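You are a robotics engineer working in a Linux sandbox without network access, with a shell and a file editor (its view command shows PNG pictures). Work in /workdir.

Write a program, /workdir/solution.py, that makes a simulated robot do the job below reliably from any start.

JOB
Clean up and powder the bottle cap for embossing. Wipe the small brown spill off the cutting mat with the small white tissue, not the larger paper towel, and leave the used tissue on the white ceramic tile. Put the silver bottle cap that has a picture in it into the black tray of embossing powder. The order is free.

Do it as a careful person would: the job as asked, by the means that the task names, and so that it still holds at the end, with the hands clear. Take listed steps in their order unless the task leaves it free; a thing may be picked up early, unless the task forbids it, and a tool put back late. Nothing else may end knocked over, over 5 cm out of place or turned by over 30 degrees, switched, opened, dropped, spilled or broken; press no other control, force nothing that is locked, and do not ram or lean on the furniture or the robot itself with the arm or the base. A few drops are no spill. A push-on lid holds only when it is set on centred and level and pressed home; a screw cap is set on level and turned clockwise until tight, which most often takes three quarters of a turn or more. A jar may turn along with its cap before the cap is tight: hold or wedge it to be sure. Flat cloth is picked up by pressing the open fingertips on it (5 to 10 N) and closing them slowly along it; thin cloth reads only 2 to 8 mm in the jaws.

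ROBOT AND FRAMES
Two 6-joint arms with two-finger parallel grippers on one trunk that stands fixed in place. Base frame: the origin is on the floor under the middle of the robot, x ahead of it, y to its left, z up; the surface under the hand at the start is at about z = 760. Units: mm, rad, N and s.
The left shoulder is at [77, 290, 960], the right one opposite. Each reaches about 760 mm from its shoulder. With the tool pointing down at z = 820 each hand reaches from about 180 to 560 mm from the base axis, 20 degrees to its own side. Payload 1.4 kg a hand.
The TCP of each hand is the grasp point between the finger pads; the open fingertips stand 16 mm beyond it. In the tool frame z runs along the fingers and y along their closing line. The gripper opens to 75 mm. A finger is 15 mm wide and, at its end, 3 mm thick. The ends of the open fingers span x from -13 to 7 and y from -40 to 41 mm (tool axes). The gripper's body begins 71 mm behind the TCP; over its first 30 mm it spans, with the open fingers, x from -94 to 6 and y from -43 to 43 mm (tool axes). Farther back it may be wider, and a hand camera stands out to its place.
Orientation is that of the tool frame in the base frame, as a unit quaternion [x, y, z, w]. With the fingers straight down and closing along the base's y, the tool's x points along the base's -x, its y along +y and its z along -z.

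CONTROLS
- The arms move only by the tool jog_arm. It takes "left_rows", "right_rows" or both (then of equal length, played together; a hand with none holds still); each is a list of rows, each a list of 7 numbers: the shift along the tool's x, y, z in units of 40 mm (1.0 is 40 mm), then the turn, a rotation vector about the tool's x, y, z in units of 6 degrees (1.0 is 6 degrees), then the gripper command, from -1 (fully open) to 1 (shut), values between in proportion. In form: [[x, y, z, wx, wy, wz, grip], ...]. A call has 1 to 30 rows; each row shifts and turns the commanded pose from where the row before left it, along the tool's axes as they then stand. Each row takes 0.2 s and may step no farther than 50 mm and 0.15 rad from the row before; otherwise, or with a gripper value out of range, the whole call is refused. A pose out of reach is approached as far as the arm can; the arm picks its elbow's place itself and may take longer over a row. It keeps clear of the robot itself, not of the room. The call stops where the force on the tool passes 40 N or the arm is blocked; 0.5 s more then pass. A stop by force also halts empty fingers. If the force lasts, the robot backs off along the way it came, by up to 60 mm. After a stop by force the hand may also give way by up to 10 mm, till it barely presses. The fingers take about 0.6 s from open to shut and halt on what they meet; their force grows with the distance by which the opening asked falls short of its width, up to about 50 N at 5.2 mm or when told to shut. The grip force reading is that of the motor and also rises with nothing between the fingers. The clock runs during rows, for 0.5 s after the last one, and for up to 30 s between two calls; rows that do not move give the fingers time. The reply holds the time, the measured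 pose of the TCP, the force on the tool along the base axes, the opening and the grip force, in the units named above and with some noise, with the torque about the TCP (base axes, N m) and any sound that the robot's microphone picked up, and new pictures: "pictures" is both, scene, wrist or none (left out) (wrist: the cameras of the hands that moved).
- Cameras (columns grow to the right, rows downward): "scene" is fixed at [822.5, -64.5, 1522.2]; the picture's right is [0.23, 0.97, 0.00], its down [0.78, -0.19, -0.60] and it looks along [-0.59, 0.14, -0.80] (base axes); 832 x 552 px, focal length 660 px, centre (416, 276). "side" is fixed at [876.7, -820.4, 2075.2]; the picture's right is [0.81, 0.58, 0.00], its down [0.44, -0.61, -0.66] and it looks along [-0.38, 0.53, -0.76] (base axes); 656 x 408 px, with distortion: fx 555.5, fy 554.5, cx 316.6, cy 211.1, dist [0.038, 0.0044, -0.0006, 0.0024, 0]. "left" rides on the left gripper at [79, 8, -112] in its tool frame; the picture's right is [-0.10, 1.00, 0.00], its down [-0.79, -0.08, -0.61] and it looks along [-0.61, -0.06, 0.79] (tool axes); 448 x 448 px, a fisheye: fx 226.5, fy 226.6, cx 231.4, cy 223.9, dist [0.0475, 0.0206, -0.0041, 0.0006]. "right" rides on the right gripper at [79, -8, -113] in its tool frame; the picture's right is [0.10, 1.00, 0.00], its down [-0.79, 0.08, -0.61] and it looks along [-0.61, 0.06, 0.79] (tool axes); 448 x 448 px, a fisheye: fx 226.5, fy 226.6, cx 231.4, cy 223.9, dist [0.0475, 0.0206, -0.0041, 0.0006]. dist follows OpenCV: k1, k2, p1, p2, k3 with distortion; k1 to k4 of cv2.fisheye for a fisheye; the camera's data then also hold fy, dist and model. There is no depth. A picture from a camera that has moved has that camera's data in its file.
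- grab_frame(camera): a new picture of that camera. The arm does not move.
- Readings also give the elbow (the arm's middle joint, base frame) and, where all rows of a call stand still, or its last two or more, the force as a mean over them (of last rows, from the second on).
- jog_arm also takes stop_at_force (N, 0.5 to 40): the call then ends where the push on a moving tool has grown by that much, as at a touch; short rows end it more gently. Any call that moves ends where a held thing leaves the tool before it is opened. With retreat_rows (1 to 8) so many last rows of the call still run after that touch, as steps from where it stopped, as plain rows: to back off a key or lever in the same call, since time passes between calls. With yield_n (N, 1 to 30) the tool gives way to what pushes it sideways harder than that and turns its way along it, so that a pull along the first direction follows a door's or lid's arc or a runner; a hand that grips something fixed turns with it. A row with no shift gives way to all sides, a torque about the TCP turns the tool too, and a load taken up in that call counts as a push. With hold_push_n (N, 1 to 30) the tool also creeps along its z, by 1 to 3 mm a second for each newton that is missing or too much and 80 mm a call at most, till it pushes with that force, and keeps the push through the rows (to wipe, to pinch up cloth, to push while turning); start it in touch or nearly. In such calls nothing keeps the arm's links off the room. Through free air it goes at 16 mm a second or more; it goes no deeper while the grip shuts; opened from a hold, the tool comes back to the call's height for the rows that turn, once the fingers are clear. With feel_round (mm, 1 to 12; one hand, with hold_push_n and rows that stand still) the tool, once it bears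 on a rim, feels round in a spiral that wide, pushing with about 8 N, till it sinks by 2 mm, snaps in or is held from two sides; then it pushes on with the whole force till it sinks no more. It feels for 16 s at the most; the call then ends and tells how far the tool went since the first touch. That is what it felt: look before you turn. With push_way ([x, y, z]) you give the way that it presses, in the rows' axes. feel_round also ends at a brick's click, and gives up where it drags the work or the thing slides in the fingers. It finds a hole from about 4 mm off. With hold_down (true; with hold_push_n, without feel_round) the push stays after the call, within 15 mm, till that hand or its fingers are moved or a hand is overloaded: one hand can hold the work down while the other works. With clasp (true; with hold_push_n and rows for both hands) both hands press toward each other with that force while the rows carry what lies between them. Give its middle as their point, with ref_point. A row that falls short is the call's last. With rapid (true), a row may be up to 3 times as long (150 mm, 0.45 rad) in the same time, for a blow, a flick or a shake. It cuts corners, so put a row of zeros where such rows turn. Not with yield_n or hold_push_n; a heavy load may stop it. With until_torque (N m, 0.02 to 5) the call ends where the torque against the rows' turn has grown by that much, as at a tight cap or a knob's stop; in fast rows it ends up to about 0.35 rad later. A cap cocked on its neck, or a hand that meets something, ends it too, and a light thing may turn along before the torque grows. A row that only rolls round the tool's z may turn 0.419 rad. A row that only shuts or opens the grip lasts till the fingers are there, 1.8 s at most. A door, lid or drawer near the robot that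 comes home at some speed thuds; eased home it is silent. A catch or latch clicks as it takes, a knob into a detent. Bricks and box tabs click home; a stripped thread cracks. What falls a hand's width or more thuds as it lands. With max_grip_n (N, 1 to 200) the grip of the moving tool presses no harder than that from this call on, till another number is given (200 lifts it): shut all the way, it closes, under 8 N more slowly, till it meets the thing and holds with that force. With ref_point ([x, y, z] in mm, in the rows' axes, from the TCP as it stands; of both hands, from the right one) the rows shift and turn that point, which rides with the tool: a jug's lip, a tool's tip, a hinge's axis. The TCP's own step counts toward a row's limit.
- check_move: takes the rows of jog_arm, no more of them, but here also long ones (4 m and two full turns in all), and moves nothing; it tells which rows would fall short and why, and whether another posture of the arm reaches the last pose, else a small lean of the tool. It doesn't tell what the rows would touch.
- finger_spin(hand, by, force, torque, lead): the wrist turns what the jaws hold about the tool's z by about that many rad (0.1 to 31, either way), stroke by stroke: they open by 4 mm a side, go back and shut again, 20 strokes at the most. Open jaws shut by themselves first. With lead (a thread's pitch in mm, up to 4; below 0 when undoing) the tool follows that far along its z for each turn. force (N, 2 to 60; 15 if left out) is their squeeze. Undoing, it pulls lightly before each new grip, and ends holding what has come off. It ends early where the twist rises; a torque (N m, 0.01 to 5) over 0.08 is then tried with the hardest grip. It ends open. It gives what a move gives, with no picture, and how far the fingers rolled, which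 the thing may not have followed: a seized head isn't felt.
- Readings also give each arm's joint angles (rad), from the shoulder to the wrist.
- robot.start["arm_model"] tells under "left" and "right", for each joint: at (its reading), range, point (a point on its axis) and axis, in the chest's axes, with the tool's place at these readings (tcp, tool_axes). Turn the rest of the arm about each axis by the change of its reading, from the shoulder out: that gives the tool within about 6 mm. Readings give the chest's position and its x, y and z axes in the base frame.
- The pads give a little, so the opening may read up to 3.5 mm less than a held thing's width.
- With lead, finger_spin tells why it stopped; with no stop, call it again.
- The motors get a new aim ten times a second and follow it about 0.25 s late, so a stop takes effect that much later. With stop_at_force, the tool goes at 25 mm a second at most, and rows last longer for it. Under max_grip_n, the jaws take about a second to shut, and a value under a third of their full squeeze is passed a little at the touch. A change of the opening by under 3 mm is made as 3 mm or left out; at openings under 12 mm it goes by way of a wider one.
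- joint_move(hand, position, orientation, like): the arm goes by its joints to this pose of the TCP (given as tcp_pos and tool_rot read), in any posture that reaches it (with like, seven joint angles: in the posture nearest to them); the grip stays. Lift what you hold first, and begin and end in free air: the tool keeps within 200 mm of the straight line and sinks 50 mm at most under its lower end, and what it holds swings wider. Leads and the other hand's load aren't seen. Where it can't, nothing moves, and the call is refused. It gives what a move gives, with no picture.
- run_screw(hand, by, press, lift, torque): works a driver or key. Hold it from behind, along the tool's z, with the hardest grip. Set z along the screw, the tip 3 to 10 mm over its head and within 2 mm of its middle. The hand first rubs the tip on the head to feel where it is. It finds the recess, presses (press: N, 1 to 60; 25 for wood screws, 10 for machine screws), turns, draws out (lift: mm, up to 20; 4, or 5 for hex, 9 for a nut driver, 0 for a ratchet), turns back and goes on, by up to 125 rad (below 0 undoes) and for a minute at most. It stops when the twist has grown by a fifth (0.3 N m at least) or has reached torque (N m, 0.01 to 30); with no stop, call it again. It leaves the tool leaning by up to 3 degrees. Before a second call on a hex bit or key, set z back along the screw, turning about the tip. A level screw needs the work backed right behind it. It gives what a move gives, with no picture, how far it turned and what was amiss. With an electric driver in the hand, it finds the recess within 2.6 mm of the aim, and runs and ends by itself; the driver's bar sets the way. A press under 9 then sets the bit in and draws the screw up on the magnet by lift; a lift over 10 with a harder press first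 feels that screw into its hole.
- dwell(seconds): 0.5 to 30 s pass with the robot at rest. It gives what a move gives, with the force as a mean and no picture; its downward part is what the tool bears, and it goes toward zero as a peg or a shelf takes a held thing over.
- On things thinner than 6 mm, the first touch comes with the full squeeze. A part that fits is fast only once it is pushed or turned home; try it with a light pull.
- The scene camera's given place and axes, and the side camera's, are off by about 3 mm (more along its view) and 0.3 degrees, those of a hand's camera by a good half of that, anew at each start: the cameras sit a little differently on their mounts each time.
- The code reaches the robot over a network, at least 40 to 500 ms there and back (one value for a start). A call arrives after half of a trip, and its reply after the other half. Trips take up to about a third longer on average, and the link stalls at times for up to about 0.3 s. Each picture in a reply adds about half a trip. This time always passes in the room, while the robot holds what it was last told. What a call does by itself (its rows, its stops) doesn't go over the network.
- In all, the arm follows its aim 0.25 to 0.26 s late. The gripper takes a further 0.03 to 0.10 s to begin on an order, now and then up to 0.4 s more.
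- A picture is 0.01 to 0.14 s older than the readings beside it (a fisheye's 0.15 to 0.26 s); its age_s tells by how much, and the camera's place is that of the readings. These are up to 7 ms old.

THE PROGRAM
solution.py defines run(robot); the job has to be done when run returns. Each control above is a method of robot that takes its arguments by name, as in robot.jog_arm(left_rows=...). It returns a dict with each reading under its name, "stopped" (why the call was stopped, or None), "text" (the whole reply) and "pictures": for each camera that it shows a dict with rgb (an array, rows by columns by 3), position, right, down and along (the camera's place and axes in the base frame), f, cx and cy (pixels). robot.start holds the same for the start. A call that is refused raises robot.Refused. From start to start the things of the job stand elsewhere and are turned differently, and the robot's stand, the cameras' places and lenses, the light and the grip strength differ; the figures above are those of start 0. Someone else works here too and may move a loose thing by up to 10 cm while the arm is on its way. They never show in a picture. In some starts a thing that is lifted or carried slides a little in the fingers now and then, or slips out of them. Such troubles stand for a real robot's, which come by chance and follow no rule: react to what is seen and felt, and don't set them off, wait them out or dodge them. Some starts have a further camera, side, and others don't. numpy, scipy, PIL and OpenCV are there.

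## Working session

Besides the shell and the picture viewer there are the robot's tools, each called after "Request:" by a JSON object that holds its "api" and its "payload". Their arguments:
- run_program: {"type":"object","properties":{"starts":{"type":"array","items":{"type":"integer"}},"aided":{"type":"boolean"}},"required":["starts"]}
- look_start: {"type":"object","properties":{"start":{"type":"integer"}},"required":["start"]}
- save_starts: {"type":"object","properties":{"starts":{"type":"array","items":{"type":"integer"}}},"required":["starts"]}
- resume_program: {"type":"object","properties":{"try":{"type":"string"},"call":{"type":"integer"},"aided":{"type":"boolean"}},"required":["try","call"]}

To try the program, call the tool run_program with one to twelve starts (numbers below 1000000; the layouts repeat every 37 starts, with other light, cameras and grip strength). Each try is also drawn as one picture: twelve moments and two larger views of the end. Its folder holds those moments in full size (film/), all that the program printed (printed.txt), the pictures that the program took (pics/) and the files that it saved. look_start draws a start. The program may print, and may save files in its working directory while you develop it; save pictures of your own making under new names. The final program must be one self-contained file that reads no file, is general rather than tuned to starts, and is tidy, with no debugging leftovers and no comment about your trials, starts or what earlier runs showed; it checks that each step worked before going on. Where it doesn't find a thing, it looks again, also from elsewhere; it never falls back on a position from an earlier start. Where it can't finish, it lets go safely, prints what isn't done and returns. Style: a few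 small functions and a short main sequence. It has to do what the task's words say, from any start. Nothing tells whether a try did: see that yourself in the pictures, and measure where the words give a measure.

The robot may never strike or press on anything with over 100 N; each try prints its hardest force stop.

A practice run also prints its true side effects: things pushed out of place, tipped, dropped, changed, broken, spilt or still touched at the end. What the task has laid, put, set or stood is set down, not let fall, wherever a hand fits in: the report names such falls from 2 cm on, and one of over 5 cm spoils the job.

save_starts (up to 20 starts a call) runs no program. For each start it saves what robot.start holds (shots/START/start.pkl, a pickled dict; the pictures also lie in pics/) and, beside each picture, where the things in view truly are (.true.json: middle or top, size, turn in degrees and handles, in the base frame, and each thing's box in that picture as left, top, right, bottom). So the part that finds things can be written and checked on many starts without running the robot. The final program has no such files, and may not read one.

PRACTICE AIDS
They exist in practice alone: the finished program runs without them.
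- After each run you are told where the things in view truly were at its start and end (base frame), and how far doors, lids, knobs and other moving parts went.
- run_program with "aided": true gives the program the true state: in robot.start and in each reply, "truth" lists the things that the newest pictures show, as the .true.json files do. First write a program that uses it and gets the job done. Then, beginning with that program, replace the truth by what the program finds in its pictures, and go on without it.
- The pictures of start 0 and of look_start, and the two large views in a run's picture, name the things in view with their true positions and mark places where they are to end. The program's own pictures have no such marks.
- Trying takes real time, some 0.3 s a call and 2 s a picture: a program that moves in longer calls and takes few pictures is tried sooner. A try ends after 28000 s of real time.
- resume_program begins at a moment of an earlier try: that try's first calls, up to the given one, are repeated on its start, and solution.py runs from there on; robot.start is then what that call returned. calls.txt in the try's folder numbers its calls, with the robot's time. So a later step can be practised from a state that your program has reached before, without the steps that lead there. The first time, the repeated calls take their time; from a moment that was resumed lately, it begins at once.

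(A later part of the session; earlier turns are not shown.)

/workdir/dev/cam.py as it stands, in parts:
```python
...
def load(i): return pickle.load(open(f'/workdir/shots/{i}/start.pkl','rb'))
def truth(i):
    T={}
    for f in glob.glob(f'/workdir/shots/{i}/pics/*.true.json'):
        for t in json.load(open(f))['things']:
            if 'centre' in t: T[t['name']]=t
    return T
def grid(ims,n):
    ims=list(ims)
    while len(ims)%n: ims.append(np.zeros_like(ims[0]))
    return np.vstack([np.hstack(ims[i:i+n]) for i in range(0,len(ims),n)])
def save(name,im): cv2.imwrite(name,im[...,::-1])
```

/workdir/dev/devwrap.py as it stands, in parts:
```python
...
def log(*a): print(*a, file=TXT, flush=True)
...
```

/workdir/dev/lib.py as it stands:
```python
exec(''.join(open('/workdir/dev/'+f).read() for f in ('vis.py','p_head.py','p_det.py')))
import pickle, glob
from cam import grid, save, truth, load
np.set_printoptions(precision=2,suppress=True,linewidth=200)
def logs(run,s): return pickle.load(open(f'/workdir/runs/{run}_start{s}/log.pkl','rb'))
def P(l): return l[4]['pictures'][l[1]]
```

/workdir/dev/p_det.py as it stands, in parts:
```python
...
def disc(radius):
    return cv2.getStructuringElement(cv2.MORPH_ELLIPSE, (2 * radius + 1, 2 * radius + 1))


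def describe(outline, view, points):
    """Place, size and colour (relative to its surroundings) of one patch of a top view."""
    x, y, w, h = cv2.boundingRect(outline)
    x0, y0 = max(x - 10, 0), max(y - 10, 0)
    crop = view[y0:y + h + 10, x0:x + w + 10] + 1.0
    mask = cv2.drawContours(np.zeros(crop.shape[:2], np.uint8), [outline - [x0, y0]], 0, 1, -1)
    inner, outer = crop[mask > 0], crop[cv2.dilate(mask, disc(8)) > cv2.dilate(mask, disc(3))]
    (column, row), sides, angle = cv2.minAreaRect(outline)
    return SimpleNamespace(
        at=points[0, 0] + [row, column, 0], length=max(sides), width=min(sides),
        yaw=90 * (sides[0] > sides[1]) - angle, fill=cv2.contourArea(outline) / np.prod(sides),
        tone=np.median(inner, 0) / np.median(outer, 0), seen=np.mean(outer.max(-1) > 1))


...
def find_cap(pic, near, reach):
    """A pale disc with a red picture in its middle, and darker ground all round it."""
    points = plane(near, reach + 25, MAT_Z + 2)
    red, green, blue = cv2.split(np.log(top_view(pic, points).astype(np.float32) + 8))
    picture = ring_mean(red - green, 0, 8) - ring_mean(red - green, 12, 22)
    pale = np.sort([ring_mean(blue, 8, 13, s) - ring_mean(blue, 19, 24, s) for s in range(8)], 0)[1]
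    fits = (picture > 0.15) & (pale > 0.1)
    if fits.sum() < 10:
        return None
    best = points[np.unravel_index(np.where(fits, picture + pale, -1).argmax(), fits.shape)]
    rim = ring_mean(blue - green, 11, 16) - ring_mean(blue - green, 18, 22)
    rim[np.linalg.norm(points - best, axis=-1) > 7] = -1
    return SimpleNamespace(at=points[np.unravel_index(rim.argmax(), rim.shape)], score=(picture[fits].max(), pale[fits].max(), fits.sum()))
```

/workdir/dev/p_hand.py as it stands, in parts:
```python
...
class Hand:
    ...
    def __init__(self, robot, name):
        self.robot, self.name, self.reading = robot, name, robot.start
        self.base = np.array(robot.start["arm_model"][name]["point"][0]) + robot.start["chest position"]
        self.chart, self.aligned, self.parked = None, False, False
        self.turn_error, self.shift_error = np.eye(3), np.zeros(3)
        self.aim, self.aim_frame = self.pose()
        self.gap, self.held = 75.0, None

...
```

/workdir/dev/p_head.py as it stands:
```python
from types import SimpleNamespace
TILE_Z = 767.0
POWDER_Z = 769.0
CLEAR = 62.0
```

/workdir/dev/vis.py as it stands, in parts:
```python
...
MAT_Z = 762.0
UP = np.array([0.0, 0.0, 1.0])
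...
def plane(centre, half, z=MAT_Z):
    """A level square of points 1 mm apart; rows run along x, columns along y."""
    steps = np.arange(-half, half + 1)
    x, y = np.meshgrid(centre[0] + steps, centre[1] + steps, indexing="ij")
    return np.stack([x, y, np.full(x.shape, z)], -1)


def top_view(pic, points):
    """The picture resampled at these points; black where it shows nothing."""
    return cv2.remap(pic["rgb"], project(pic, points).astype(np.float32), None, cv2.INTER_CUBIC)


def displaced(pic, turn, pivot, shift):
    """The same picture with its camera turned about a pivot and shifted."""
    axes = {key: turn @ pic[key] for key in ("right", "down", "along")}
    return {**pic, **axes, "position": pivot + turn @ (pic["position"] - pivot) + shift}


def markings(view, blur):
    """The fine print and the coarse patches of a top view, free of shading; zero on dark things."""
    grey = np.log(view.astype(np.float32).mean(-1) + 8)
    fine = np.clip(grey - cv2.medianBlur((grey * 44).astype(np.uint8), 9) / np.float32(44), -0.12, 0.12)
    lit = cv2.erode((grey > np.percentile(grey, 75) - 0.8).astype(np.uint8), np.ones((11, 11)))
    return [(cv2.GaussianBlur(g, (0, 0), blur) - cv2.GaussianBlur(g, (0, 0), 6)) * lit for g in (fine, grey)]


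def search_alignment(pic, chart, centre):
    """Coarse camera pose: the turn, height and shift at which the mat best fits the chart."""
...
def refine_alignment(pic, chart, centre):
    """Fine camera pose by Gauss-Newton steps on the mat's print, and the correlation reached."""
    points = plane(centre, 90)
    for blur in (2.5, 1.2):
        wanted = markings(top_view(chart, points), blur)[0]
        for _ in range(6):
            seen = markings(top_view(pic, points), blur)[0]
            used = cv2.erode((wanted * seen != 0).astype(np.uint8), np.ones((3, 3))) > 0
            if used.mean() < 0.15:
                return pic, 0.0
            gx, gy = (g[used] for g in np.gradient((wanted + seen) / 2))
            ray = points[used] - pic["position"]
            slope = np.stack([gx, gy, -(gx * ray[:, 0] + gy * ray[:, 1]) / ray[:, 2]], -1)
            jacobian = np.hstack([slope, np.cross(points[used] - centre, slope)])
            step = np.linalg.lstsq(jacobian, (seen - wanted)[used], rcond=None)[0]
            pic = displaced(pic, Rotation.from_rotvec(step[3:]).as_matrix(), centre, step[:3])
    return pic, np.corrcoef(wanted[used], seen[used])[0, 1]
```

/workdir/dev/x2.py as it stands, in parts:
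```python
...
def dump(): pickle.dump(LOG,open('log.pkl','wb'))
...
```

View /workdir/start0/pics/000_side.png

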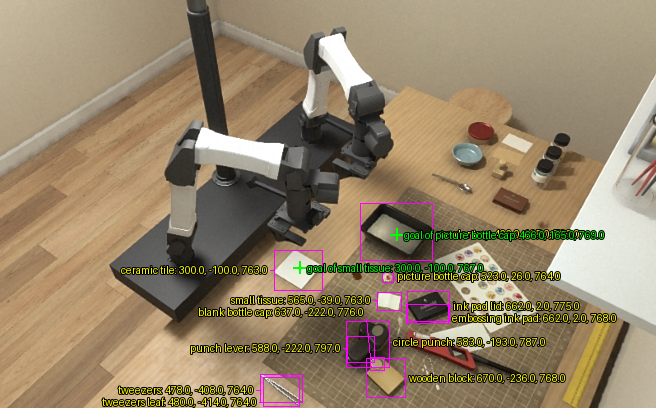

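```bash
cd /workdir/dev && cat > t4.py <<'E'
from lib import *
L=np.array([60,300.]);R=np.array([60,-300.])
for s in range(37):
    T=truth(s); g=lambda k:np.array(T[k]['centre'][:2])
    try: c,t,ti=g('picture bottle cap'),g('powder tray'),g('small tissue')
    except KeyError as e: print(s,'missing',e); continue
    sp=ti+[-113,22]
    d=lambda a,b:int(np.linalg.norm(a-b))
    print(f"{s}: L {d(c,L)}/{d(t,L)} R {d(c,R)}/{d(t,R)} best {min(max(d(c,L),d(t,L)),max(d(c,R),d(t,R)))} tis {d(ti,R)} sp-cap {d(sp,c)} sp-tray {d(sp,t)}", end=' | ' if s%2==0 else '\n')
E
python t4.py; echo; grep -v "^#" ../runs/016_start25/log.txt | cut -c1-170 | grep -B12 Traceback | head -14
```

```text
0: L 538/427 R 566/617 best 538 tis 568 sp-cap 83 sp-tray 182 | 1: L 542/413 R 642/729 best 542 tis 568 sp-cap 160 sp-tray 318
2: L 505/423 R 617/708 best 505 tis 568 sp-cap 142 sp-tray 287 | 3: L 566/434 R 618/732 best 566 tis 568 sp-cap 135 sp-tray 309
4: L 645/517 R 622/633 best 633 tis 577 sp-cap 148 sp-tray 231 | 5: L 684/492 R 504/649 best 649 tis 530 sp-cap 115 sp-tray 276
6: L 636/414 R 561/673 best 636 tis 568 sp-cap 135 sp-tray 251 | 7: L 580/410 R 565/661 best 580 tis 547 sp-cap 109 sp-tray 291
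8: L 527/414 R 602/678 best 527 tis 547 sp-cap 160 sp-tray 308 | 9: L 672/476 R 494/590 best 590 tis 530 sp-cap 102 sp-tray 221
10: L 678/433 R 500/624 best 624 tis 530 sp-cap 109 sp-tray 285 | 11: L 511/477 R 604/764 best 511 tis 613 sp-cap 105 sp-tray 315
12: L 489/402 R 551/655 best 489 tis 547 sp-cap 124 sp-tray 290 | 13: L 565/443 R 517/624 best 565 tis 530 sp-cap 93 sp-tray 279
14: L 719/530 R 550/691 best 691 tis 577 sp-cap 113 sp-tray 288 | 15: L 476/436 R 542/698 best 476 tis 547 sp-cap 124 sp-tray 317
16: L 641/492 R 629/698 best 641 tis 577 sp-cap 157 sp-tray 323 | 17: L 584/438 R 551/652 best 584 tis 547 sp-cap 96 sp-tray 263
18: L 549/458 R 645/709 best 549 tis 568 sp-cap 162 sp-tray 268 | 19: L 619/472 R 519/551 best 551 tis 530 sp-cap 87 sp-tray 184
20: L 588/472 R 627/719 best 588 tis 593 sp-cap 136 sp-tray 314 | 21: L 573/447 R 609/669 best 573 tis 547 sp-cap 155 sp-tray 277
22: L 611/500 R 534/590 best 590 tis 530 sp-cap 101 sp-tray 207 | 23: L 613/442 R 581/669 best 613 tis 547 sp-cap 128 sp-tray 281
24: L 478/426 R 532/683 best 478 tis 547 sp-cap 112 sp-tray 306 | 25: L 595/503 R 610/663 best 595 tis 613 sp-cap 87 sp-tray 177
26: L 657/502 R 590/699 best 657 tis 577 sp-cap 112 sp-tray 317 | 27: L 662/474 R 620/682 best 662 tis 593 sp-cap 125 sp-tray 267
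28: L 528/425 R 548/646 best 528 tis 547 sp-cap 101 sp-tray 265 | 29: L 610/451 R 571/593 best 593 tis 547 sp-cap 119 sp-tray 192
30: L 679/519 R 600/601 best 601 tis 577 sp-cap 122 sp-tray 195 | 31: L 580/481 R 539/631 best 580 tis 547 sp-cap 85 sp-tray 215
32: L 461/432 R 538/704 best 461 tis 568 sp-cap 81 sp-tray 277 | 33: L 504/439 R 528/680 best 504 tis 547 sp-cap 91 sp-tray 294
34: L 568/477 R 550/681 best 568 tis 577 sp-cap 104 sp-tray 314 | 35: L 559/442 R 567/649 best 559 tis 568 sp-cap 88 sp-tray 209
36: L 607/432 R 561/634 best 607 tis 530 sp-cap 129 sp-tray 297 | 
    r locate/travel       t=36 at [571.8 -61.3 889.9] [24.8 24.8 -0.2] lag [ 2.6 -3.   7.9] F [-12.2  -6.3  -2.6] gap 75.0 0.0 
    r pick/travel         t=38 at [611.9 -36.7 845.5] [25.3 35.2 -0.2] lag [-2.3  0.8  8.5] F [5.9 2.6 1.5] gap 23.8 0.1 
    r pick                t=39 at [617.1 -36.1 822.6] [25.3 35.6 -0.1] lag [ 0.6  2.3 13.1] F [-0.8  1.9  2.1] gap 23.8 0.0 
found [-0.8  0.3  0. ]
    r pick                t=41 at [615.2 -35.6 798.1] [25.3 35.4 -0. ] lag [ 2.3  3.9 14.2] F [7.  2.8 0.9] gap 23.8 0.0 
found [ 0.1 -0.1  0. ]
    r pick                t=42 at [613.1 -36.8 777.9] [25.3 35.1 -0.1] lag [ 1.9  4.5 12.1] F [-5.3 -1.7  3.1] gap 23.8 0.0 
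    r pick                t=43 at [612.6 -37.7 769.2] [25.3 35.2 -0. ] lag [ 1.   4.2 11.4] F [5.5 4.1 0.9] gap 23.8 0.0 
    r pick                t=44 at [613.7 -36.6 768.3] [25.5 35.3  0. ] lag [ 1.4  4.9 13.7] F [-9.7 -4.1  3. ] gap 23.8 0.1 
    r pick/press          t=46 at [623.1 -32.3 767.7] [25.5 38.4  0.1] lag [15.9 11.6 32.1] F [4.1 2.6 6.6] gap 23.8 0.1 
    r pick/press          t=47 at [623.5 -31.8 767.3] [25.6 39.   0. ] lag [17.6 12.9 36.7] F [1.  0.1 7. ] gap 23.8 0.0 
    r pick/press          t=48 at [624.6 -31.8 767.2] [25.6 39.4  0.1] lag [0. 0. 0.] F [3.1 1.  7. ] gap 23.8 0.1 
Traceback (most recent call last):
```

```bash
cd /workdir/dev && cat > t5.py <<'E'
from lib import *
import re
for run,s in (('016',0),('016',5)):
    L=logs(run,s); chart=P(L[0]); txt={int(l[1:4]):l for l in open(f'../runs/{run}_start{s}/log.txt') if l[0]=='#'}
    for k,l in enumerate(L,1):
        if l[1] not in('left','right'): continue
        pic=P(l); c=np.append((pic['position']+l[2])[:2]/2,MAT_Z); pts=plane(c,90)
        ms=[]
        for p in (pic,chart):
            g=np.log(top_view(p,pts).astype(np.float32).mean(-1)+8); g=cv2.GaussianBlur(g,(0,0),2)
            ms.append(g>np.percentile(g,75)-0.8)
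        a=markings(top_view(pic,pts),1.2)[0]; b=markings(top_view(chart,pts),1.2)[0]
        t=txt[k]; print(k,l[1][0],l[0][:8],int(l[2][2]-762),f'u{(a*b!=0).mean():.2f}', t[t.index('match')+6:].strip().replace('err ','').replace('  ',' '), end=' | ' if k%2 else '\n')
    print()
E
python t5.py
```

```text
2 r locate 120 u0.62 0.38 [0. 0. 0.] [0. 0. 0.]
3 r locate 123 u0.69 0.79 [-1.3 -1.6 -0.1] [ 0. -0.8 1.2] | 4 r pick/loc 122 u0.67 0.94 [-1.9 -0.9 -0.2] [-0.3 -1.1 1. ]
5 r pick 61 u0.62 0.92 [-1.6 -1.4 0.9] [-0.6 -1.  1.1] | 6 r pick 31 u0.63 0.91 [-1.7 -1.8 -0.5] [-0.6 -0.9 1.2]
7 r pick 19 u0.61 0.90 [-2. -2.2 -0.6] [-0.6 -0.8 1.2] | 8 r pick 8 u0.58 0.91 [-2.3 -2.4 2.6] [-0.7 -0.5 1.1]
9 r pick 1 u0.56 0.93 [-2.4 -1.  0.2] [-0.5 -1.  1.3] | 10 r pick 1 u0.56 0.85 [-1.8 -1.6 0.3] [-0.5 -0.9 1.2]
11 r pick 47 u0.65 0.80 [-2.9 -0.7 -1.6] [-0.6 -0.7 1.2] | 12 r wipe/ins 76 u0.73 0.88 [-0.7 0.1 -1.7] [-0.6 -1.1 1. ]
13 r wipe 39 u0.71 0.82 [-1.3 -1.4 0. ] [-0.5 -0.9 1. ] | 14 r wipe 1 u0.65 0.84 [-1.3 -1.2 -0.8] [-0.4 -1.  1.2]
15 r wipe/ins 84 u0.73 0.88 [-1.9 -0.2 -1. ] [-0.4 -1.2 1.1] | 16 r put 65 u0.70 0.32 [-1.9 -0.2 -1. ] [-0.4 -1.2 1.1]
17 r put 64 u0.69 0.32 [-1.9 -0.2 -1. ] [-0.4 -1.2 1.1] | 18 r put/set_ 13 u0.65 0.34 [-1.9 -0.2 -1. ] [-0.4 -1.2 1.1]
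19 r put/set_ 4 u0.65 0.31 [-1.9 -0.2 -1. ] [-0.4 -1.2 1.1] | 20 r put/set_ 5 u0.64 0.30 [-1.9 -0.2 -1. ] [-0.4 -1.2 1.1]
21 r put/set_ 87 u0.70 0.34 [-1.9 -0.2 -1. ] [-0.4 -1.2 1.1] | 22 l locate 116 u0.38 0.77 [-4.5 7.1 -4.2] [-4.3 -2.4 -1. ]
23 l pick/loc 114 u0.67 0.89 [-3.9 3.9 -1.3] [-2.7 0.1 0.4] | 24 l pick 49 u0.64 0.81 [-1.5 3.3 -1.5] [-2.6 0.3 0.1]
25 l pick 37 u0.64 0.80 [-1.  5.3 -2.2] [-2.8 0.6 -0. ] | 26 l pick 25 u0.61 0.80 [-0.8 5.8 -1.6] [-2.8 0.6 -0.1]
27 l pick 8 u0.53 0.83 [-0.7 5.9 0.5] [-3.  0.2 0. ] | 28 l pick 0 u0.49 0.84 [-0.8 5.4 -0.8] [-2.8 0.3 -0. ]
29 l pick -1 u0.48 0.88 [-1.1 5. -0.8] [-2.8 0.3 -0.2] | 30 l pick 39 u0.60 0.83 [-2.8 2.9 -2.3] [-2.7 0.5 -0.2]
31 l put 52 u0.34 0.40 [-2.8 2.9 -2.3] [-2.7 0.5 -0.2] | 32 l put 59 u0.34 0.74 [-3.4 -3. -4.3] [-0.3 -0.7 -0.2]
33 l put/set_ 18 u0.28 0.66 [-1.5 2.8 -0.6] [-2.  0.3 -0. ] | 34 l put/set_ 1 u0.23 0.76 [-0.8 3.5 -0.2] [-3.2 -2.8 -1.2]
35 l put/set_ 2 u0.26 0.48 [-0.8 3.5 -0.2] [-3.2 -2.8 -1.2] | 36 l put/set_ 76 u0.32 0.25 [-0.8 3.5 -0.2] [-3.2 -2.8 -1.2]

2 r locate 122 u0.62 0.34 [0. 0. 0.] [0. 0. 0.]
3 r locate 118 u0.74 0.79 [-1.8 -7.1 -3. ] [-2.7 1.4 1.8] | 4 r pick/loc 124 u0.67 0.89 [-5.2 -3.8 -3.9] [-3.1 0.7 1.4]
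5 r pick 57 u0.70 0.84 [-6.1 -2.7 -4.7] [-3.  0.7 1.6] | 6 r pick 36 u0.70 0.84 [-5.9 -2.7 -4.7] [-3.1 0.7 1.6]
7 r pick 18 u0.68 0.82 [-5.8 -2.7 -4.7] [-3.1 0.7 1.6] | 8 r pick 6 u0.65 0.81 [-5.9 -2. -4.7] [-3.1 0.7 1.7]
9 r pick 0 u0.63 0.82 [-6.2 -2.1 -3.2] [-3.2 0.6 1.6] | 10 r pick 0 u0.64 0.73 [-5.7 -2.4 -3.7] [-3.2 0.6 1.6]
11 r pick 53 u0.71 0.74 [-7.1 -1.2 -5.9] [-3.  0.8 1.9] | 12 r wipe/ins 85 u0.73 0.92 [-4.9 -3.9 -4.5] [-3.3 0.1 1.5]
13 r wipe 35 u0.73 0.84 [-3.9 -5.1 -4.5] [-3.4 0.4 1.4] | 14 r wipe 5 u0.68 0.86 [-4.1 -4.6 -4.4] [-3.4 0.3 1.4]
15 r wipe/ins 91 u0.72 0.91 [-5.8 -2.8 -4.3] [-3.3 -0.  1.7] | 16 r put 64 u0.72 0.33 [-5.8 -2.8 -4.3] [-3.3 -0.  1.7]
17 r put 61 u0.71 0.33 [-5.8 -2.8 -4.3] [-3.3 -0.  1.7] | 18 r put/set_ 12 u0.69 0.23 [-5.8 -2.8 -4.3] [-3.3 -0.  1.7]
19 r put/set_ 3 u0.68 0.29 [-5.8 -2.8 -4.3] [-3.3 -0.  1.7] | 20 r put/set_ 3 u0.65 0.25 [-5.8 -2.8 -4.3] [-3.3 -0.  1.7]
21 r put/set_ 93 u0.71 0.28 [-5.8 -2.8 -4.3] [-3.3 -0.  1.7] | 22 l locate 119 u0.47 0.87 [-4.4 8. -3.9] [1.8 2.4 0.8]
23 r pick/loc 130 u0.71 0.92 [-6. -3.3 -3.3] [-2.9 0.7 1.3] | 24 r pick 60 u0.64 0.73 [-4.8 -2.7 -3.3] [-3.1 1.3 1.5]
25 r pick 35 u0.65 0.72 [-5.6 -2.9 -4.5] [-3.1 1.2 1.6] | 26 r pick 18 u0.62 0.72 [-6.1 -3.1 -4.1] [-3.  1.  1.6]
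27 r pick 5 u0.58 0.77 [-6.1 -2.4 -4.2] [-3.1 0.8 1.6] | 28 r pick 0 u0.56 0.82 [-6.3 -2. -2.7] [-3.1 0.6 1.6]
29 r pick -1 u0.57 0.84 [-6.1 -1.5 -2.9] [-3.1 0.7 1.6] | 30 r pick 63 u0.65 0.75 [-7.  0.4 -4.5] [-3.1 1.  1.9]
31 r  65 u0.75 0.89 [-5.3 -4.1 -5.4] [-3.4 0.1 1.6] | 32 r set_down 8 u0.65 0.87 [-4.4 -5.6 -4.6] [-3.5 0.1 1.5]
33 r set_down -1 u0.63 0.85 [-4. -5.5 -4.1] [-3.5 0.  1.4] | 34 r set_down 0 u0.61 0.84 [-3.5 -6.4 -3.8] [-3.6 -0.1 1.4]
35 r set_down 93 u0.74 0.84 [-5. -3.3 -5.4] [-3.4 -0.2 1.7] | 36 l pick/loc 129 u0.68 0.48 [-4.4 8. -3.9] [1.8 2.4 0.8]
37 l pick 54 u0.69 0.62 [ 1.2  2.7 -10.4] [3.1 1.9 0.6] | 38 l pick 16 u0.69 0.64 [ 0.1 -0.2 -9.9] [3.1 1.7 0.4]
39 l pick 17 u0.70 0.63 [ -1.2  0.2 -11.8] [3.1 2. 0.3] | 40 l pick 10 u0.65 0.63 [ 1.1  1.2 -10.2] [3. 1.9 0.5]
41 l pick 0 u0.60 0.65 [ 1.2 2.5 -9.7] [3. 1.9 0.6] | 42 l pick 0 u0.58 0.65 [ 1.7 2.6 -9.7] [3. 1.9 0.6]
43 l pick 58 u0.69 0.70 [ 1.4  1.1 -10. ] [3. 1.9 0.6] | 44 l put 65 u0.37 0.81 [-10.5  6.5  1. ] [ 1.2 -1.9 0.7]
45 l put 76 u0.44 0.80 [-10.9  5.3  7.3] [ 4.1 -1.3 1. ] | 46 l put/set_ 17 u0.37 0.56 [-10.9  5.3  7.3] [ 4.1 -1.3 1. ]
47 l put/set_ 14 u0.33 0.67 [-5.8 8.4 7.4] [4.1 0.1 0.5] | 48 l put/set_ 18 u0.35 0.42 [-5.8 8.4 7.4] [4.1 0.1 0.5]
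49 l put/set_ 82 u0.36 0.49 [-5.8 8.4 7.4] [4.1 0.1 0.5] | 
```

```bash
cd /workdir/dev && mkdir -p old && cp vis.py p_head.py p_det.py p_hand.py m1.py devwrap.py old/ && python - <<'E'
s=open('vis.py').read()
s=s.replace('''    """Fine camera pose by Gauss-Newton steps on the mat's print, and the correlation reached."""''','''    """Fine camera pose by Gauss-Newton steps on the mat's print; also the correlation and the share of the view used."""''')
s=s.replace("return pic, 0.0\n","return pic, 0.0, 0.0\n").replace("np.corrcoef(wanted[used], seen[used])[0, 1]\n","np.corrcoef(wanted[used], seen[used])[0, 1], used.mean()\n")
open('vis.py','w').write(s)
s=open('p_det.py').read()
s=s.replace(", score=(picture[fits].max(), pale[fits].max(), fits.sum())","")
s+='''

def find_room(pic, near, reach):
    """A bare spot close to a place."""
    points = plane(near, reach + 60)
    view = cv2.GaussianBlur(np.log(top_view(pic, points) + 8.0), (0, 0), 3)
    bare = np.abs(view - np.median(view, (0, 1))).max(-1) < 0.3
    room = cv2.distanceTransform(np.pad(bare[1:-1, 1:-1], 1).astype(np.uint8), cv2.DIST_L2, 5)
    worth = np.minimum(room, 60) - 0.3 * np.linalg.norm(points - near, axis=-1)
    return points[np.unravel_index(worth.argmax(), worth.shape)]


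def stain(pic, centre):
    """How much brown lies on the mat around a place, and where its middle is."""
    points = plane(centre, 45)
    red, _, blue = cv2.split(cv2.GaussianBlur(np.log(top_view(pic, points) + 4.0), (0, 0), 1.5))
    brown = red - blue - np.median(red - blue)
    brown *= (brown > 0.09) & (red < np.median(red) + 0.05) & (np.linalg.norm(points - centre, axis=-1) < 42)
    return brown.sum(), (np.tensordot(brown, points, 2) + centre) / (brown.sum() + 1)


def bears_tissue(tile):
    """Whether something cream of the tissue's size lies well within the tile."""
    red, _, blue = np.log(tile.pixels).T
    cream = red - blue > np.percentile(red - blue, 20) + 0.12
    log('cream', cream.sum(), tile.offsets[cream].mean(0) if cream.any() else None)
    return cream.sum() > 700 and np.linalg.norm(tile.offsets[cream].mean(0)) < 28


def bears_cap(tray):
    """Whether the cap's red picture shows in the powder."""
    red, green, _ = np.log(tray.pixels).T
    log('red', np.sum(red - green > np.median(red - green) + 0.4))
    return np.sum(red - green > np.median(red - green) + 0.4) > 30
'''
s=s.replace('''        tone=np.median(inner, 0) / np.median(outer, 0), seen=np.mean(outer.max(-1) > 1))''','''        tone=np.median(inner, 0) / np.median(outer, 0), seen=np.mean(outer.max(-1) > 1),
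        pixels=crop[core], offsets=np.argwhere(core) + [y0 - row, x0 - column])''').replace('''    (column, row), sides, angle = cv2.minAreaRect(outline)
''','''    core = cv2.erode(mask, disc(3)) > 0
    (column, row), sides, _ = cv2.minAreaRect(outline)
''').replace("        yaw=90 * (sides[0] > sides[1]) - angle, fill=","        fill=")
open('p_det.py','w').write(s)
E
cat > p_head.py <<'E'
from types import SimpleNamespace
TILE_Z = 767.0
POWDER_Z = 773.0
CARRY = 80.0
E
cat > p_hand.py <<'E'


# ---------------------------------------------------------------- moving a hand

TIP = np.array([6.0, 0.0, 16.0])


class Trouble(Exception):
    """A step has not worked."""


def apart(a, b):
    return np.hypot(*(a - b)[:2])


def level(point, z):
    return np.append(point[:2], z)


class Hand:
    """One arm, steered by the point between its fingertips, in the frame of the chart."""

    def __init__(self, robot, name):
        self.robot, self.name, self.reading = robot, name, robot.start
        self.base = np.array(robot.start["arm_model"][name]["point"][0]) + robot.start["chest position"]
        self.chart, self.aligned, self.parked = None, False, False
        self.turn_error, self.shift_error = np.eye(3), np.zeros(3)
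        self.gap, self.held, self.taken_from = 75.0, None, None

    def read(self, key):
        return np.array(self.reading[f"{self.name}_{key}"], float)

    @property
    def frame(self):
        return self.turn_error @ Rotation.from_quat(self.read("tool_rot")).as_matrix()

    @property
    def tip(self):
        return self.read("tcp_pos") + self.shift_error + self.frame @ TIP

    def frame_for(self, point, twist=0.0):
        """Fingers down with a level closing line, leaning outward no more than the reach to the point needs."""
        x, y, _ = point - self.base
        lean = np.interp(np.hypot(x, y), [545, 590, 635, 655], [20, 30, 40, 45])
        return Rotation.from_euler("ZY", [np.degrees(np.arctan2(y, x)) + twist, 180 - lean], degrees=True).as_matrix()

    def jog(self, shift=np.zeros(3), frame=None, gap=None, step=8.0, rows=1, rest=0, **options):
        """Shift the fingertips along the base axes, while turning into a frame and going to an opening."""
        frame = self.frame if frame is None else frame
        gap = self.gap if gap is None else gap
        shift = shift + (self.frame - frame) @ TIP
        turn = Rotation.from_matrix(self.frame.T @ frame).as_rotvec()
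        count = int(np.ceil(max(np.linalg.norm(shift) / step, np.linalg.norm(turn) / 0.09, rows)))
        plan = []
        for i, opening in enumerate(np.linspace(self.gap, gap, count + 1)[1:]):
            axes = Rotation.from_quat(self.read("tool_rot")) * Rotation.from_rotvec(turn * i / count)
            plan.append([*axes.inv().apply(shift) / count / 40, *np.degrees(turn) / count / 6, 1 - opening / 37.5])
        plan = np.array(plan + [[0] * 6 + plan[-1][6:]] * rest).tolist()
        self.gap, self.parked = gap, False
        for first in range(0, len(plan), 30):
            self.reading = self.robot.jog_arm(**{f"{self.name}_rows": plan[first:first + 30]}, **options)
            if self.held and self.read("finger_gap") < self.held.thinnest:
                name, self.held = self.held.name, None
                raise Trouble(f"the {name} is not in the fingers")
            if self.reading["stopped"]:
                raise Trouble(f"the {self.name} arm stopped: {self.reading['stopped']}")

    def go(self, point, frame=None, within=12.0, **options):
        """Move by what the hand lacks of this pose, up to three times, which takes up the joints' lag."""
        for _ in range(3):
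            self.jog(point - self.tip, frame, **options)
            if np.linalg.norm(point - self.tip) < within:
                return
        if np.linalg.norm(point - self.tip) > within + 12:
            raise Trouble(f"the {self.name} hand does not get where it is sent")

    def travel(self, point, height, **options):
        """Rise clear of everything on the table, then go to this height over the point."""
        if self.tip[2] < MAT_Z + CARRY - 12:
            self.go(level(self.tip, MAT_Z + CARRY), step=10)
        self.go(level(point, MAT_Z + height), self.frame_for(point), step=15 if self.held else 25, **options)

    def park(self):
        """Out to the arm's own side, clear of the other arm and of the cameras' view."""
        if not self.parked:
            self.travel(self.base + [220, 150 * np.sign(self.base[1]), 0], 200, within=40)
            self.parked = True

    def press(self, depth=18.0):
        """Rest the fingertips on the mat with some 7 N, drawing back by what the wrist gives."""
        along = self.frame[:, 2]
        way = -UP + 0.9 * level(along, 0) / along[2]
        command = self.tip[2]
        for _ in range(8):
            pressed = self.tip[2] - command
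            if pressed > depth - 1.5 and (self.tip[2] < MAT_Z + 6 or pressed > depth + 4):
                break
            down = max(depth + 1 - pressed, 5)
            command -= down
            self.jog(down * way, step=5, rest=1)
        if abs(self.tip[2] - MAT_Z) > 14:
            raise Trouble(f"the {self.name} hand did not come down on the mat")

    def look(self):
        """A picture of the hand's camera; laying it over the chart tells where the hand truly is."""
        raw = self.robot.grab_frame(camera=self.name)["pictures"][self.name]
        tcp = self.read("tcp_pos")
        pic = displaced(raw, self.turn_error, tcp, self.shift_error)
        centre = level((pic["position"] + self.tip) / 2, MAT_Z)
        fitted, match, share = refine_alignment(pic if self.aligned else search_alignment(pic, self.chart, centre), self.chart, centre)
        self.match = (match, share)
        if match < 0.55 or self.aligned and share < 0.5:
            return pic
        axes = [[p[key] for key in ("right", "down", "along")] for p in (fitted, raw)]
        self.turn_error = Rotation.align_vectors(*axes)[0].as_matrix()
        self.shift_error = fitted["position"] + self.turn_error @ (tcp - raw["position"]) - tcp
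        self.aligned = self.aligned or share > 0.55
        return fitted
E
cat > m2.py <<'E'


# ---------------------------------------------------------------- the job

TISSUE = SimpleNamespace(name="tissue", find=find_tissue, opening=24, thinnest=0.6)
CAP = SimpleNamespace(name="cap", find=find_cap, opening=46, thinnest=24)
MIDDLE = np.array([490.0, 0.0, MAT_Z])
LOOKOUTS = [(500, -90), (490, 130), (380, -150), (400, 260), (580, 0)]
EASY_REACH = 625.0
TRIES = 6


def reach(hand, *points):
    return max(apart(point, hand.base) for point in points)


def choose(hands, point, *goals):
    """The hand that serves all these places best, else the one nearest to the first; the other makes way."""
    if min(reach(hand, point, *goals) for hand in hands) > EASY_REACH:
        goals = ()
    hand, other = sorted(hands, key=lambda hand: reach(hand, point, *goals))
    other.park()
    return hand


def views(hands):
    """New pictures of the desk: from the fixed cameras first, then from the hands."""
    robot = hands[0].robot
    for hand in hands:
        hand.park()
    for camera in ("scene", "side"):
        if camera in robot.start["pictures"]:
            yield robot.grab_frame(camera=camera)["pictures"][camera]
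    for x, y in LOOKOUTS:
        point = np.array([x, y, MAT_Z])
        hand = choose(hands, point)
        hand.travel(point, 130)
        yield hand.look()


def locate(hands, name, find, *goals):
    """Search the desk for a thing, and confirm it from close by."""
    for pic in views(hands):
        guess = find(pic, MIDDLE, 330)
        log('guess', name, guess and guess.at)
        if guess:
            hand = choose(hands, guess.at, *goals)
            hand.travel(guess.at + 30 * (hand.base - guess.at) / reach(hand, guess.at), 120)
            found = find(hand.look(), guess.at, 130)
            log('found', name, found and found.at)
            if found:
                return found
    raise Trouble(f"the {name} was not found")


def pick(hands, thing, *goals):
    """Come down over a thing, watching it, rest the fingertips on the mat and close them slowly."""
    at = locate(hands, thing.name, thing.find, *goals).at
    hand = choose(hands, at, *goals)
    hand.travel(at, CARRY, gap=thing.opening)
    for height in (55, 34):
        hand.go(level(at, MAT_Z + height), hand.frame_for(at))
        found = thing.find(hand.look(), at, 40)
        log('found', found and found.at - at)
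        if not found or apart(found.at, at) > 20:
            raise Trouble(f"the {thing.name} is no longer where it was")
        at = level(found.at, MAT_Z)
    for height, within in ((18, 8), (8, 3)):
        hand.go(at + height * UP, hand.frame_for(at), within)
        hand.look()
    hand.go(at + 4 * UP, within=8)
    hand.press(); hand.look(); log('target', at)
    hand.jog(gap=0, rows=12, rest=2, max_grip_n=20)
    hand.held, hand.taken_from = thing, at
    hand.travel(at, CARRY); hand.look()
    return hand


def set_down(hand, at):
    """Lower what the hand holds onto a place, let go of it and rise."""
    frame = hand.frame_for(at)
    for height, within in ((50, 8), (20, 6), (8, 4), (2, 3)):
        hand.go(at + height * UP, frame, within)
    hand.look()
    opening, hand.held = hand.held.opening + 4, None
    hand.jog(gap=opening, rows=5, rest=2); hand.look()
    hand.travel(at, CARRY)


def put(hand, name, find, at, surface):
    """Carry the held thing over its place, make sure where that is now, and set it down."""
    for height in (CARRY, CARRY, 130, CARRY):
        hand.travel(at, height)
        found = find(hand.look(), at, 130)
        log('found', name, found and found.at - at)
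        if found and apart(found.at, at) < 20:
            return set_down(hand, level(found.at, surface))
        at = found.at if found else at
    raise Trouble(f"the {name} is no longer where it was")


def measure(hand, spill):
    hand.travel(spill.at + 30 * (spill.at - hand.base) / reach(hand, spill.at), 85)
    return stain(hand.look(), spill.at)


def wipe(hand, spill):
    """Let the tissue soak up the puddle, then brush to and fro, till no more than a thin film shows."""
    amount, at = measure(hand, spill)
    spill.amount = spill.amount or amount
    for _ in range(3):
        frame = hand.frame_for(at)
        hand.go(at + 30 * UP, frame)
        hand.look()
        for height, within in ((11, 3), (4, 3)):
            hand.go(at + height * UP, frame, within)
        hand.robot.dwell(seconds=20)
        for stroke in (22, -44, 44, -44, 22):
            hand.jog(stroke * frame[:, 1], step=4)
        amount, at = measure(hand, spill)
        log('RES', len(LOG), round(amount), round(spill.amount), round(amount / spill.amount, 3), at - spill.at)
        spill.gone = amount < 0.4 * spill.amount
        if spill.gone:
            return


def clean_up(hands, spill):
    """Whether the tissue has done its work and lies on the tile; if not, go about it."""
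    tile = locate(hands, "tile", find_tile)
    if spill.amount and bears_tissue(tile):
        return True
    if spill.at is None:
        spill.at = locate(hands, "spill", find_spill).at
    hand = pick(hands, TISSUE, spill.at, tile.at)
    if not spill.gone:
        wipe(hand, spill)
    put(hand, "tile", find_tile, tile.at, TILE_Z)


def powder_cap(hands):
    """Whether the cap lies in the tray; if not, bring it there, or to where the other hand can take it."""
    tray = locate(hands, "tray", find_tray)
    if bears_cap(tray):
        return True
    room = find_room(next(views(hands)), MIDDLE, 80)
    hand = pick(hands, CAP, tray.at)
    if reach(hand, tray.at) < EASY_REACH + 15:
        put(hand, "tray", find_tray, tray.at, POWDER_Z)
    else:
        log('room', room)
        hand.travel(room, CARRY)
        hand.look()
        set_down(hand, room)


def let_go(hands):
    """Put back what a hand still holds, and take both hands out of the way."""
    for hand in hands:
        if hand.held:
            hand.travel(hand.taken_from, CARRY)
            set_down(hand, hand.taken_from)
        hand.park()


def persist(step, hands, *args):
    """Repeat a step till it finds its work done."""
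    for _ in range(TRIES):
        try:
            let_go(hands)
            if step(hands, *args):
                return True
        except (Trouble, hands[0].robot.Refused) as trouble:
            print(f"Trying again: {trouble}")
            log('TROUBLE', trouble)
    return False


def run(robot):
    hands = [Hand(robot, name) for name in ("left", "right")]
    chart = next(views(hands))
    for hand in hands:
        hand.chart = chart
    LOG.append(('chart', 'scene', None, None, {'pictures': {'scene': chart}}))
    spill = SimpleNamespace(at=None, amount=0, gone=False)
    if not persist(clean_up, hands, spill):
        print("Not done: the used tissue is not on the tile.")
    if not spill.gone:
        print("Not done: the spill is not wiped off.")
    if not persist(powder_cap, hands):
        print("Not done: the cap is not in the tray.")
    let_go(hands)
E
cat > devwrap.py <<'E'


# ---- development logging (not part of the final program)
import pickle, traceback
np.set_printoptions(precision=1, suppress=True, linewidth=200)
LOG = []; TXT = open('log.txt', 'w')
def log(*a): print(*a, file=TXT, flush=True)
def angles(R):
    a = Rotation.from_matrix(R @ np.diag([-1, 1, -1.])).as_euler('ZXY', degrees=True); return np.array([a[0], -a[2], a[1]])
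import sys
def _who():
    f = sys._getframe(2); n = []
    while f and f.f_code.co_name not in ('run',) and len(n) < 2:
        if f.f_code.co_name not in ('go', '_m', '_g', '<genexpr>', '<lambda>', '_s'): n.append(f.f_code.co_name[:9])
        f = f.f_back
    return '/'.join(n[::-1])
_jog, _look, _go = Hand.jog, Hand.look, Hand.go
def _g(s, point, *a, **k):
    s._goal = point
    try: return _go(s, point, *a, **k)
    finally: s._goal = None
def _m(s, *a, **k):
    try: return _jog(s, *a, **k)
    finally: _ml(s)
def _ml(s):
    g = getattr(s, '_goal', None)
    log(f"    {s.name[0]} {_who():19s} t={s.reading['time']:.0f} at", s.tip, angles(s.frame), 'off', '-' if g is None else s.tip - g, 'F', s.read('wrist_force'), 'gap', s.read('finger_gap'), s.read('gripper_force'), s.reading['stopped'] or '', *[f'!{k}: {v}' for k, v in s.reading.items() if 'reach' in k or 'short' in k or 'sound' in k or 'clear' in k])
def _l(s, *a, **k):
    pic = _look(s, *a, **k)
    LOG.append((_who(), s.name, s.tip, s.frame, {'pictures': {s.name: pic}, s.name + '_tcp_pos': s.read('tcp_pos')}))
    log(f"#{len(LOG):<3d}{s.name[0]} {_who():19s} look at", s.tip, angles(s.frame), 'match %.2f %.2f err' % getattr(s, "match", (-1, -1)), s.shift_error, Rotation.from_matrix(s.turn_error).as_rotvec(degrees=True))
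    return pic
Hand.jog, Hand.look, Hand.go = _m, _l, _g
_run = run
def run(robot):
    try: _run(robot)
    except Exception: log(traceback.format_exc()); raise
    finally: pickle.dump(LOG, open('log.pkl', 'wb'))
E
echo 'cd /workdir/dev; cat vis.py p_head.py p_det.py p_hand.py m2.py devwrap.py $* > ../solution.py; python -m py_compile ../solution.py' > build.sh; sh build.sh; cat > t6.py <<'E'
from lib import *
ims=[]
for s in (4,5,6,14,16,26,27,10):
    pic=load(s)['pictures']['scene']; c=np.array([490.,0,762]); r=find_room(pic,c,80); v=top_view(pic,plane(c,140)).copy()
    cv2.circle(v,(int(r[1]-c[1]+140),int(r[0]-c[0]+140)),17,(0,255,0),1); ims.append(v); print(s,r)
save('h.png',grid(ims,4))
E
python t6.py
```

```text
4 [501. -46. 762.]
5 [490.  -8. 762.]
6 [501.  24. 762.]
14 [486. -10. 762.]
16 [499.   0. 762.]
26 [502.   0. 762.]
27 [504.   0. 762.]
10 [490.  -5. 762.]
```

View /workdir/dev/h.png

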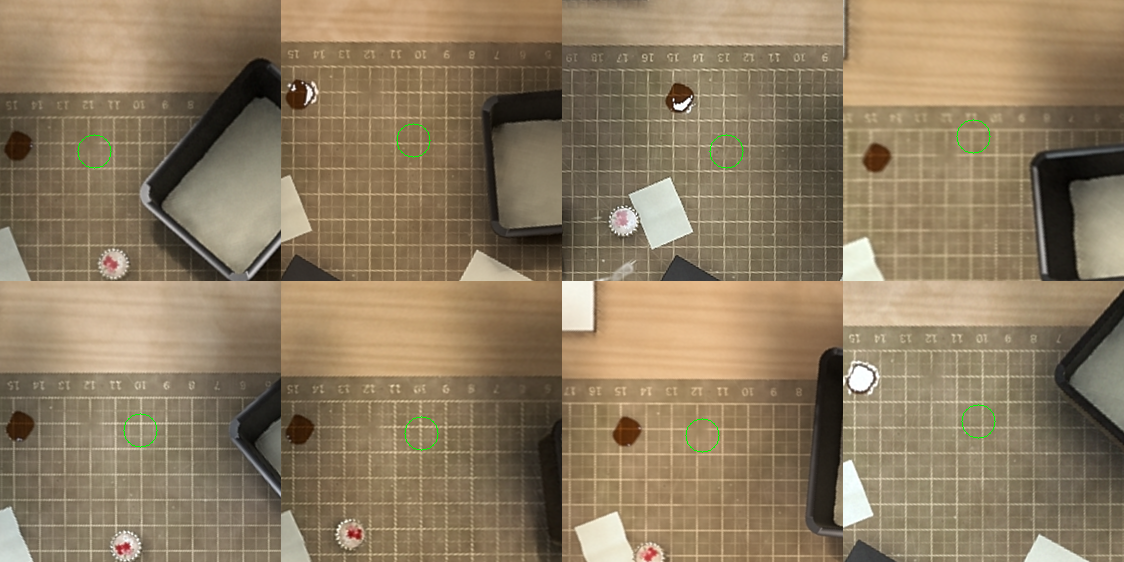

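Request:
{"api": "run_program", "payload": {"starts": [25,14,30]}}

```text
start 25: the program ran to its end; ended at 643 s after 312 calls; force stops 0; side effects: cap is still touched; picture: runs/017_start25/film.png
truly, at the start (base frame, mm): small tissue middle [615.0, -39.0, 763.0], its own corners [[579.0, -29.0, 762.0], [596.0, -71.0, 762.0], [651.0, -49.0, 762.0], [635.0, -7.0, 762.0]], 100% lying open; ceramic tile top [350.0, -100.0, 767.0], turned -93.0 degrees; picture bottle cap middle [583.0, 15.0, 764.0], turned -45.0 degrees; powder tray middle [542.0, 156.0, 783.0], turned 137.0 degrees; ceramic tile middle [350.0, -100.0, 763.0], turned -90.0 degrees; punch lever middle [638.0, -222.0, 797.0], turned to -0.0 degrees (shut 0.0, open 14.0); circle punch middle [633.0, -193.0, 787.0], turned 78.0 degrees; tweezers middle [528.0, -408.0, 764.0], turned 0.0 degrees; tweezers leaf middle [530.0, -414.0, 764.0], turned to -0.0 degrees (shut 0.0, open 5.0)
truly, at the end (base frame, mm): small tissue middle [552.0, -176.0, 766.0], its own corners [[555.0, -160.0, 767.0], [541.0, -183.0, 774.0], [558.0, -185.0, 762.0], [551.0, -163.0, 762.0]], 20% lying open; ceramic tile top [350.0, -100.0, 767.0], turned -93.0 degrees; powder tray middle [542.0, 156.0, 783.0], turned 137.0 degrees; tweezers middle [528.0, -408.0, 764.0], turned 0.0 degrees; tweezers leaf middle [530.0, -414.0, 764.0], turned to -0.0 degrees (shut 0.0, open 5.0); tea light middle [510.0, -620.0, 772.0], turned -90.0 degrees; teaspoon middle [552.0, 470.0, 768.0], turned 0.0 degrees; sorting dish middle [540.0, 600.0, 777.0], turned -90.0 degrees; candle snuffer middle [530.0, -700.0, 793.0], turned -90.0 degrees; ceramic tile middle [350.0, -100.0, 763.0], turned -90.0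 degrees; tin lid middle [530.0, 730.0, 791.0], turned -90.0 degrees; charm tin middle [530.0, 730.0, 776.0], turned -90.0 degrees; heat tool middle [666.0, -500.0, 784.0], turned 180.0 degrees; heat tool switch middle [695.0, -500.0, 810.0], slid to 0.0 (shut 0.0, open 12.0)
truly, parts that move: punch lever turns from 0 (shut) to 14 (open) degrees: -0 at the start, -0 to -0 on the way, -0 at the end; tweezers leaf turns from 0 (shut) to 5 (open) degrees: -0 at the start, -0 to -0 on the way, -0 at the end; heat tool switch slides from 0 (shut) to 12 (open) mm: 0 at the start, 0 to 0 on the way, 0 at the end; lighter safety switch slides from 0 (shut) to 5 (open) mm: 0 at the start, 0 to 0 on the way, 0 at the end; lighter trigger slides from 0 (shut) to 8 (open) mm: -0 at the start, -0 to -0 on the way, -0 at the end
Trying again: the tissue was not found
Trying again: the tissue was not found
Trying again: the tissue was not found
Trying again: the tissue was not found
Trying again: the tissue was not found
Not done: the used tissue is not on the tile.
Trying again: the cap is no longer where it was
Trying again: the cap is not in the fingers
Trying again: the cap was not found
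Trying again: the cap was not found
Trying again: the cap was not found
Trying again: the cap was not found
Not done: the cap is not in the tray.

start 14: the program ran to its end; ended at 268 s after 160 calls; force stops 0; side effects: none; picture: runs/017_start14/film.png
truly, at the start (base frame, mm): small tissue middle [615.0, -139.0, 763.0], its own corners [[579.0, -129.0, 762.0], [596.0, -171.0, 762.0], [651.0, -149.0, 762.0], [635.0, -107.0, 762.0]], 100% lying open; ceramic tile top [350.0, -200.0, 767.0], turned -93.0 degrees; picture bottle cap middle [597.0, -179.0, 764.0], turned -131.0 degrees; powder tray middle [573.0, 163.0, 783.0], turned -85.0 degrees; ceramic tile middle [350.0, -200.0, 763.0], turned -90.0 degrees; punch lever middle [638.0, -322.0, 797.0], turned to -0.0 degrees (shut 0.0, open 14.0); circle punch middle [633.0, -293.0, 787.0], turned 78.0 degrees; tweezers middle [528.0, -508.0, 764.0], turned 0.0 degrees; tweezers leaf middle [530.0, -514.0, 764.0], turned to -0.0 degrees (shut 0.0, open 5.0); blank bottle cap middle [687.0, -322.0, 776.0], turned -90.0 degrees
truly, at the end (base frame, mm): small tissue middle [356.0, -209.0, 769.0], its own corners [[336.0, -215.0, 767.0], [352.0, -236.0, 767.0], [374.0, -204.0, 767.0], [361.0, -197.0, 767.0]], 38% lying open; ceramic tile top [350.0, -200.0, 767.0], turned -93.0 degrees; picture bottle cap middle [567.0, 168.0, 774.0], turned -88.0 degrees; powder tray middle [573.0, 163.0, 783.0], turned -85.0 degrees; tweezers middle [528.0, -508.0, 764.0], turned 0.0 degrees; sorting dish middle [540.0, 500.0, 777.0], turned -90.0 degrees; tweezers leaf middle [530.0, -514.0, 764.0], turned to -0.0 degrees (shut 0.0, open 5.0); ceramic tile middle [350.0, -200.0, 763.0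], turned -90.0 degrees; teaspoon middle [552.0, 370.0, 768.0], turned 0.0 degrees; tin lid middle [530.0, 630.0, 791.0], turned -90.0 degrees; charm tin middle [530.0, 630.0, 776.0], turned -90.0 degrees; tea light middle [510.0, -720.0, 772.0], turned -90.0 degrees; punch lever middle [638.0, -322.0, 797.0], turned to -0.0 degrees (shut 0.0, open 14.0); rubber stamp middle [660.0, 500.0, 789.0], turned -90.0 degrees
truly, parts that move: punch lever turns from 0 (shut) to 14 (open) degrees: -0 at the start, -0 to -0 on the way, -0 at the end; tweezers leaf turns from 0 (shut) to 5 (open) degrees: -0 at the start, -0 to -0 on the way, -0 at the end; lighter safety switch slides from 0 (shut) to 5 (open) mm: 0 at the start, 0 to 0 on the way, 0 at the end; lighter trigger slides from 0 (shut) to 8 (open) mm: -0 at the start, -0 to -0 on the way, -0 at the end

start 30: the program ran to its end; ended at 370 s after 193 calls; force stops 0; side effects: none; picture: runs/017_start30/film.png
truly, at the start (base frame, mm): small tissue middle [615.0, -139.0, 763.0], its own corners [[579.0, -129.0, 762.0], [596.0, -171.0, 762.0], [651.0, -149.0, 762.0], [635.0, -107.0, 762.0]], 100% lying open; ceramic tile top [350.0, -200.0, 767.0], turned -93.0 degrees; picture bottle cap middle [620.0, -84.0, 764.0], turned 24.0 degrees; powder tray middle [529.0, 77.0, 783.0], turned 74.0 degrees; ceramic tile middle [350.0, -200.0, 763.0], turned -90.0 degrees; punch lever middle [638.0, -322.0, 797.0], turned to -0.0 degrees (shut 0.0, open 14.0); circle punch middle [633.0, -293.0, 787.0], turned 78.0 degrees; tweezers middle [528.0, -508.0, 764.0], turned 0.0 degrees; tweezers leaf middle [530.0, -514.0, 764.0], turned to -0.0 degrees (shut 0.0, open 5.0); blank bottle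 cap middle [687.0, -322.0, 776.0], turned -90.0 degrees
truly, at the end (base frame, mm): small tissue middle [351.0, -204.0, 769.0], its own corners [[333.0, -199.0, 767.0], [335.0, -207.0, 768.0], [376.0, -200.0, 774.0], [366.0, -189.0, 767.0]], 28% lying open; ceramic tile top [350.0, -200.0, 767.0], turned -93.0 degrees; picture bottle cap middle [515.0, 67.0, 774.0], turned 44.0 degrees; powder tray middle [529.0, 77.0, 783.0], turned 74.0 degrees; ceramic tile middle [350.0, -200.0, 763.0], turned -90.0 degrees; sorting dish middle [540.0, 500.0, 777.0], turned -90.0 degrees; tweezers middle [528.0, -508.0, 764.0], turned 0.0 degrees; tweezers leaf middle [530.0, -514.0, 764.0], turned to -0.0 degrees (shut 0.0, open 5.0); tin lid middle [530.0, 630.0, 791.0], turned -90.0 degrees; charm tin middle [530.0, 630.0, 776.0], turned -90.0 degrees; teaspoon middle [552.0, 370.0, 768.0], turned 0.0 degrees; punch lever middle [638.0, -322.0, 797.0], turned to -0.0 degrees (shut 0.0, open 14.0); tea light middle [510.0, -720.0, 772.0], turned -90.0 degrees; rubber stamp middle [660.0, 500.0, 789.0], turned -90.0 degrees; circle punch middle [633.0, -293.0, 787.0], turned 78.0 degrees
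truly, parts that move: punch lever turns from 0 (shut) to 14 (open) degrees: -0 at the start, -0 to -0 on the way, -0 at the end; tweezers leaf turns from 0 (shut) to 5 (open) degrees: -0 at the start, -0 to -0 on the way, -0 at the end; lighter safety switch slides from 0 (shut) to 5 (open) mm: 0 at the start, 0 to 0 on the way, 0 at the end; lighter trigger slides from 0 (shut) to 8 (open) mm: -0 at the start, -0 to -0 on the way, -0 at the end
Trying again: the right hand does not get where it is sent
Trying again: the tissue was not found
Trying again: the right hand does not get where it is sent
```

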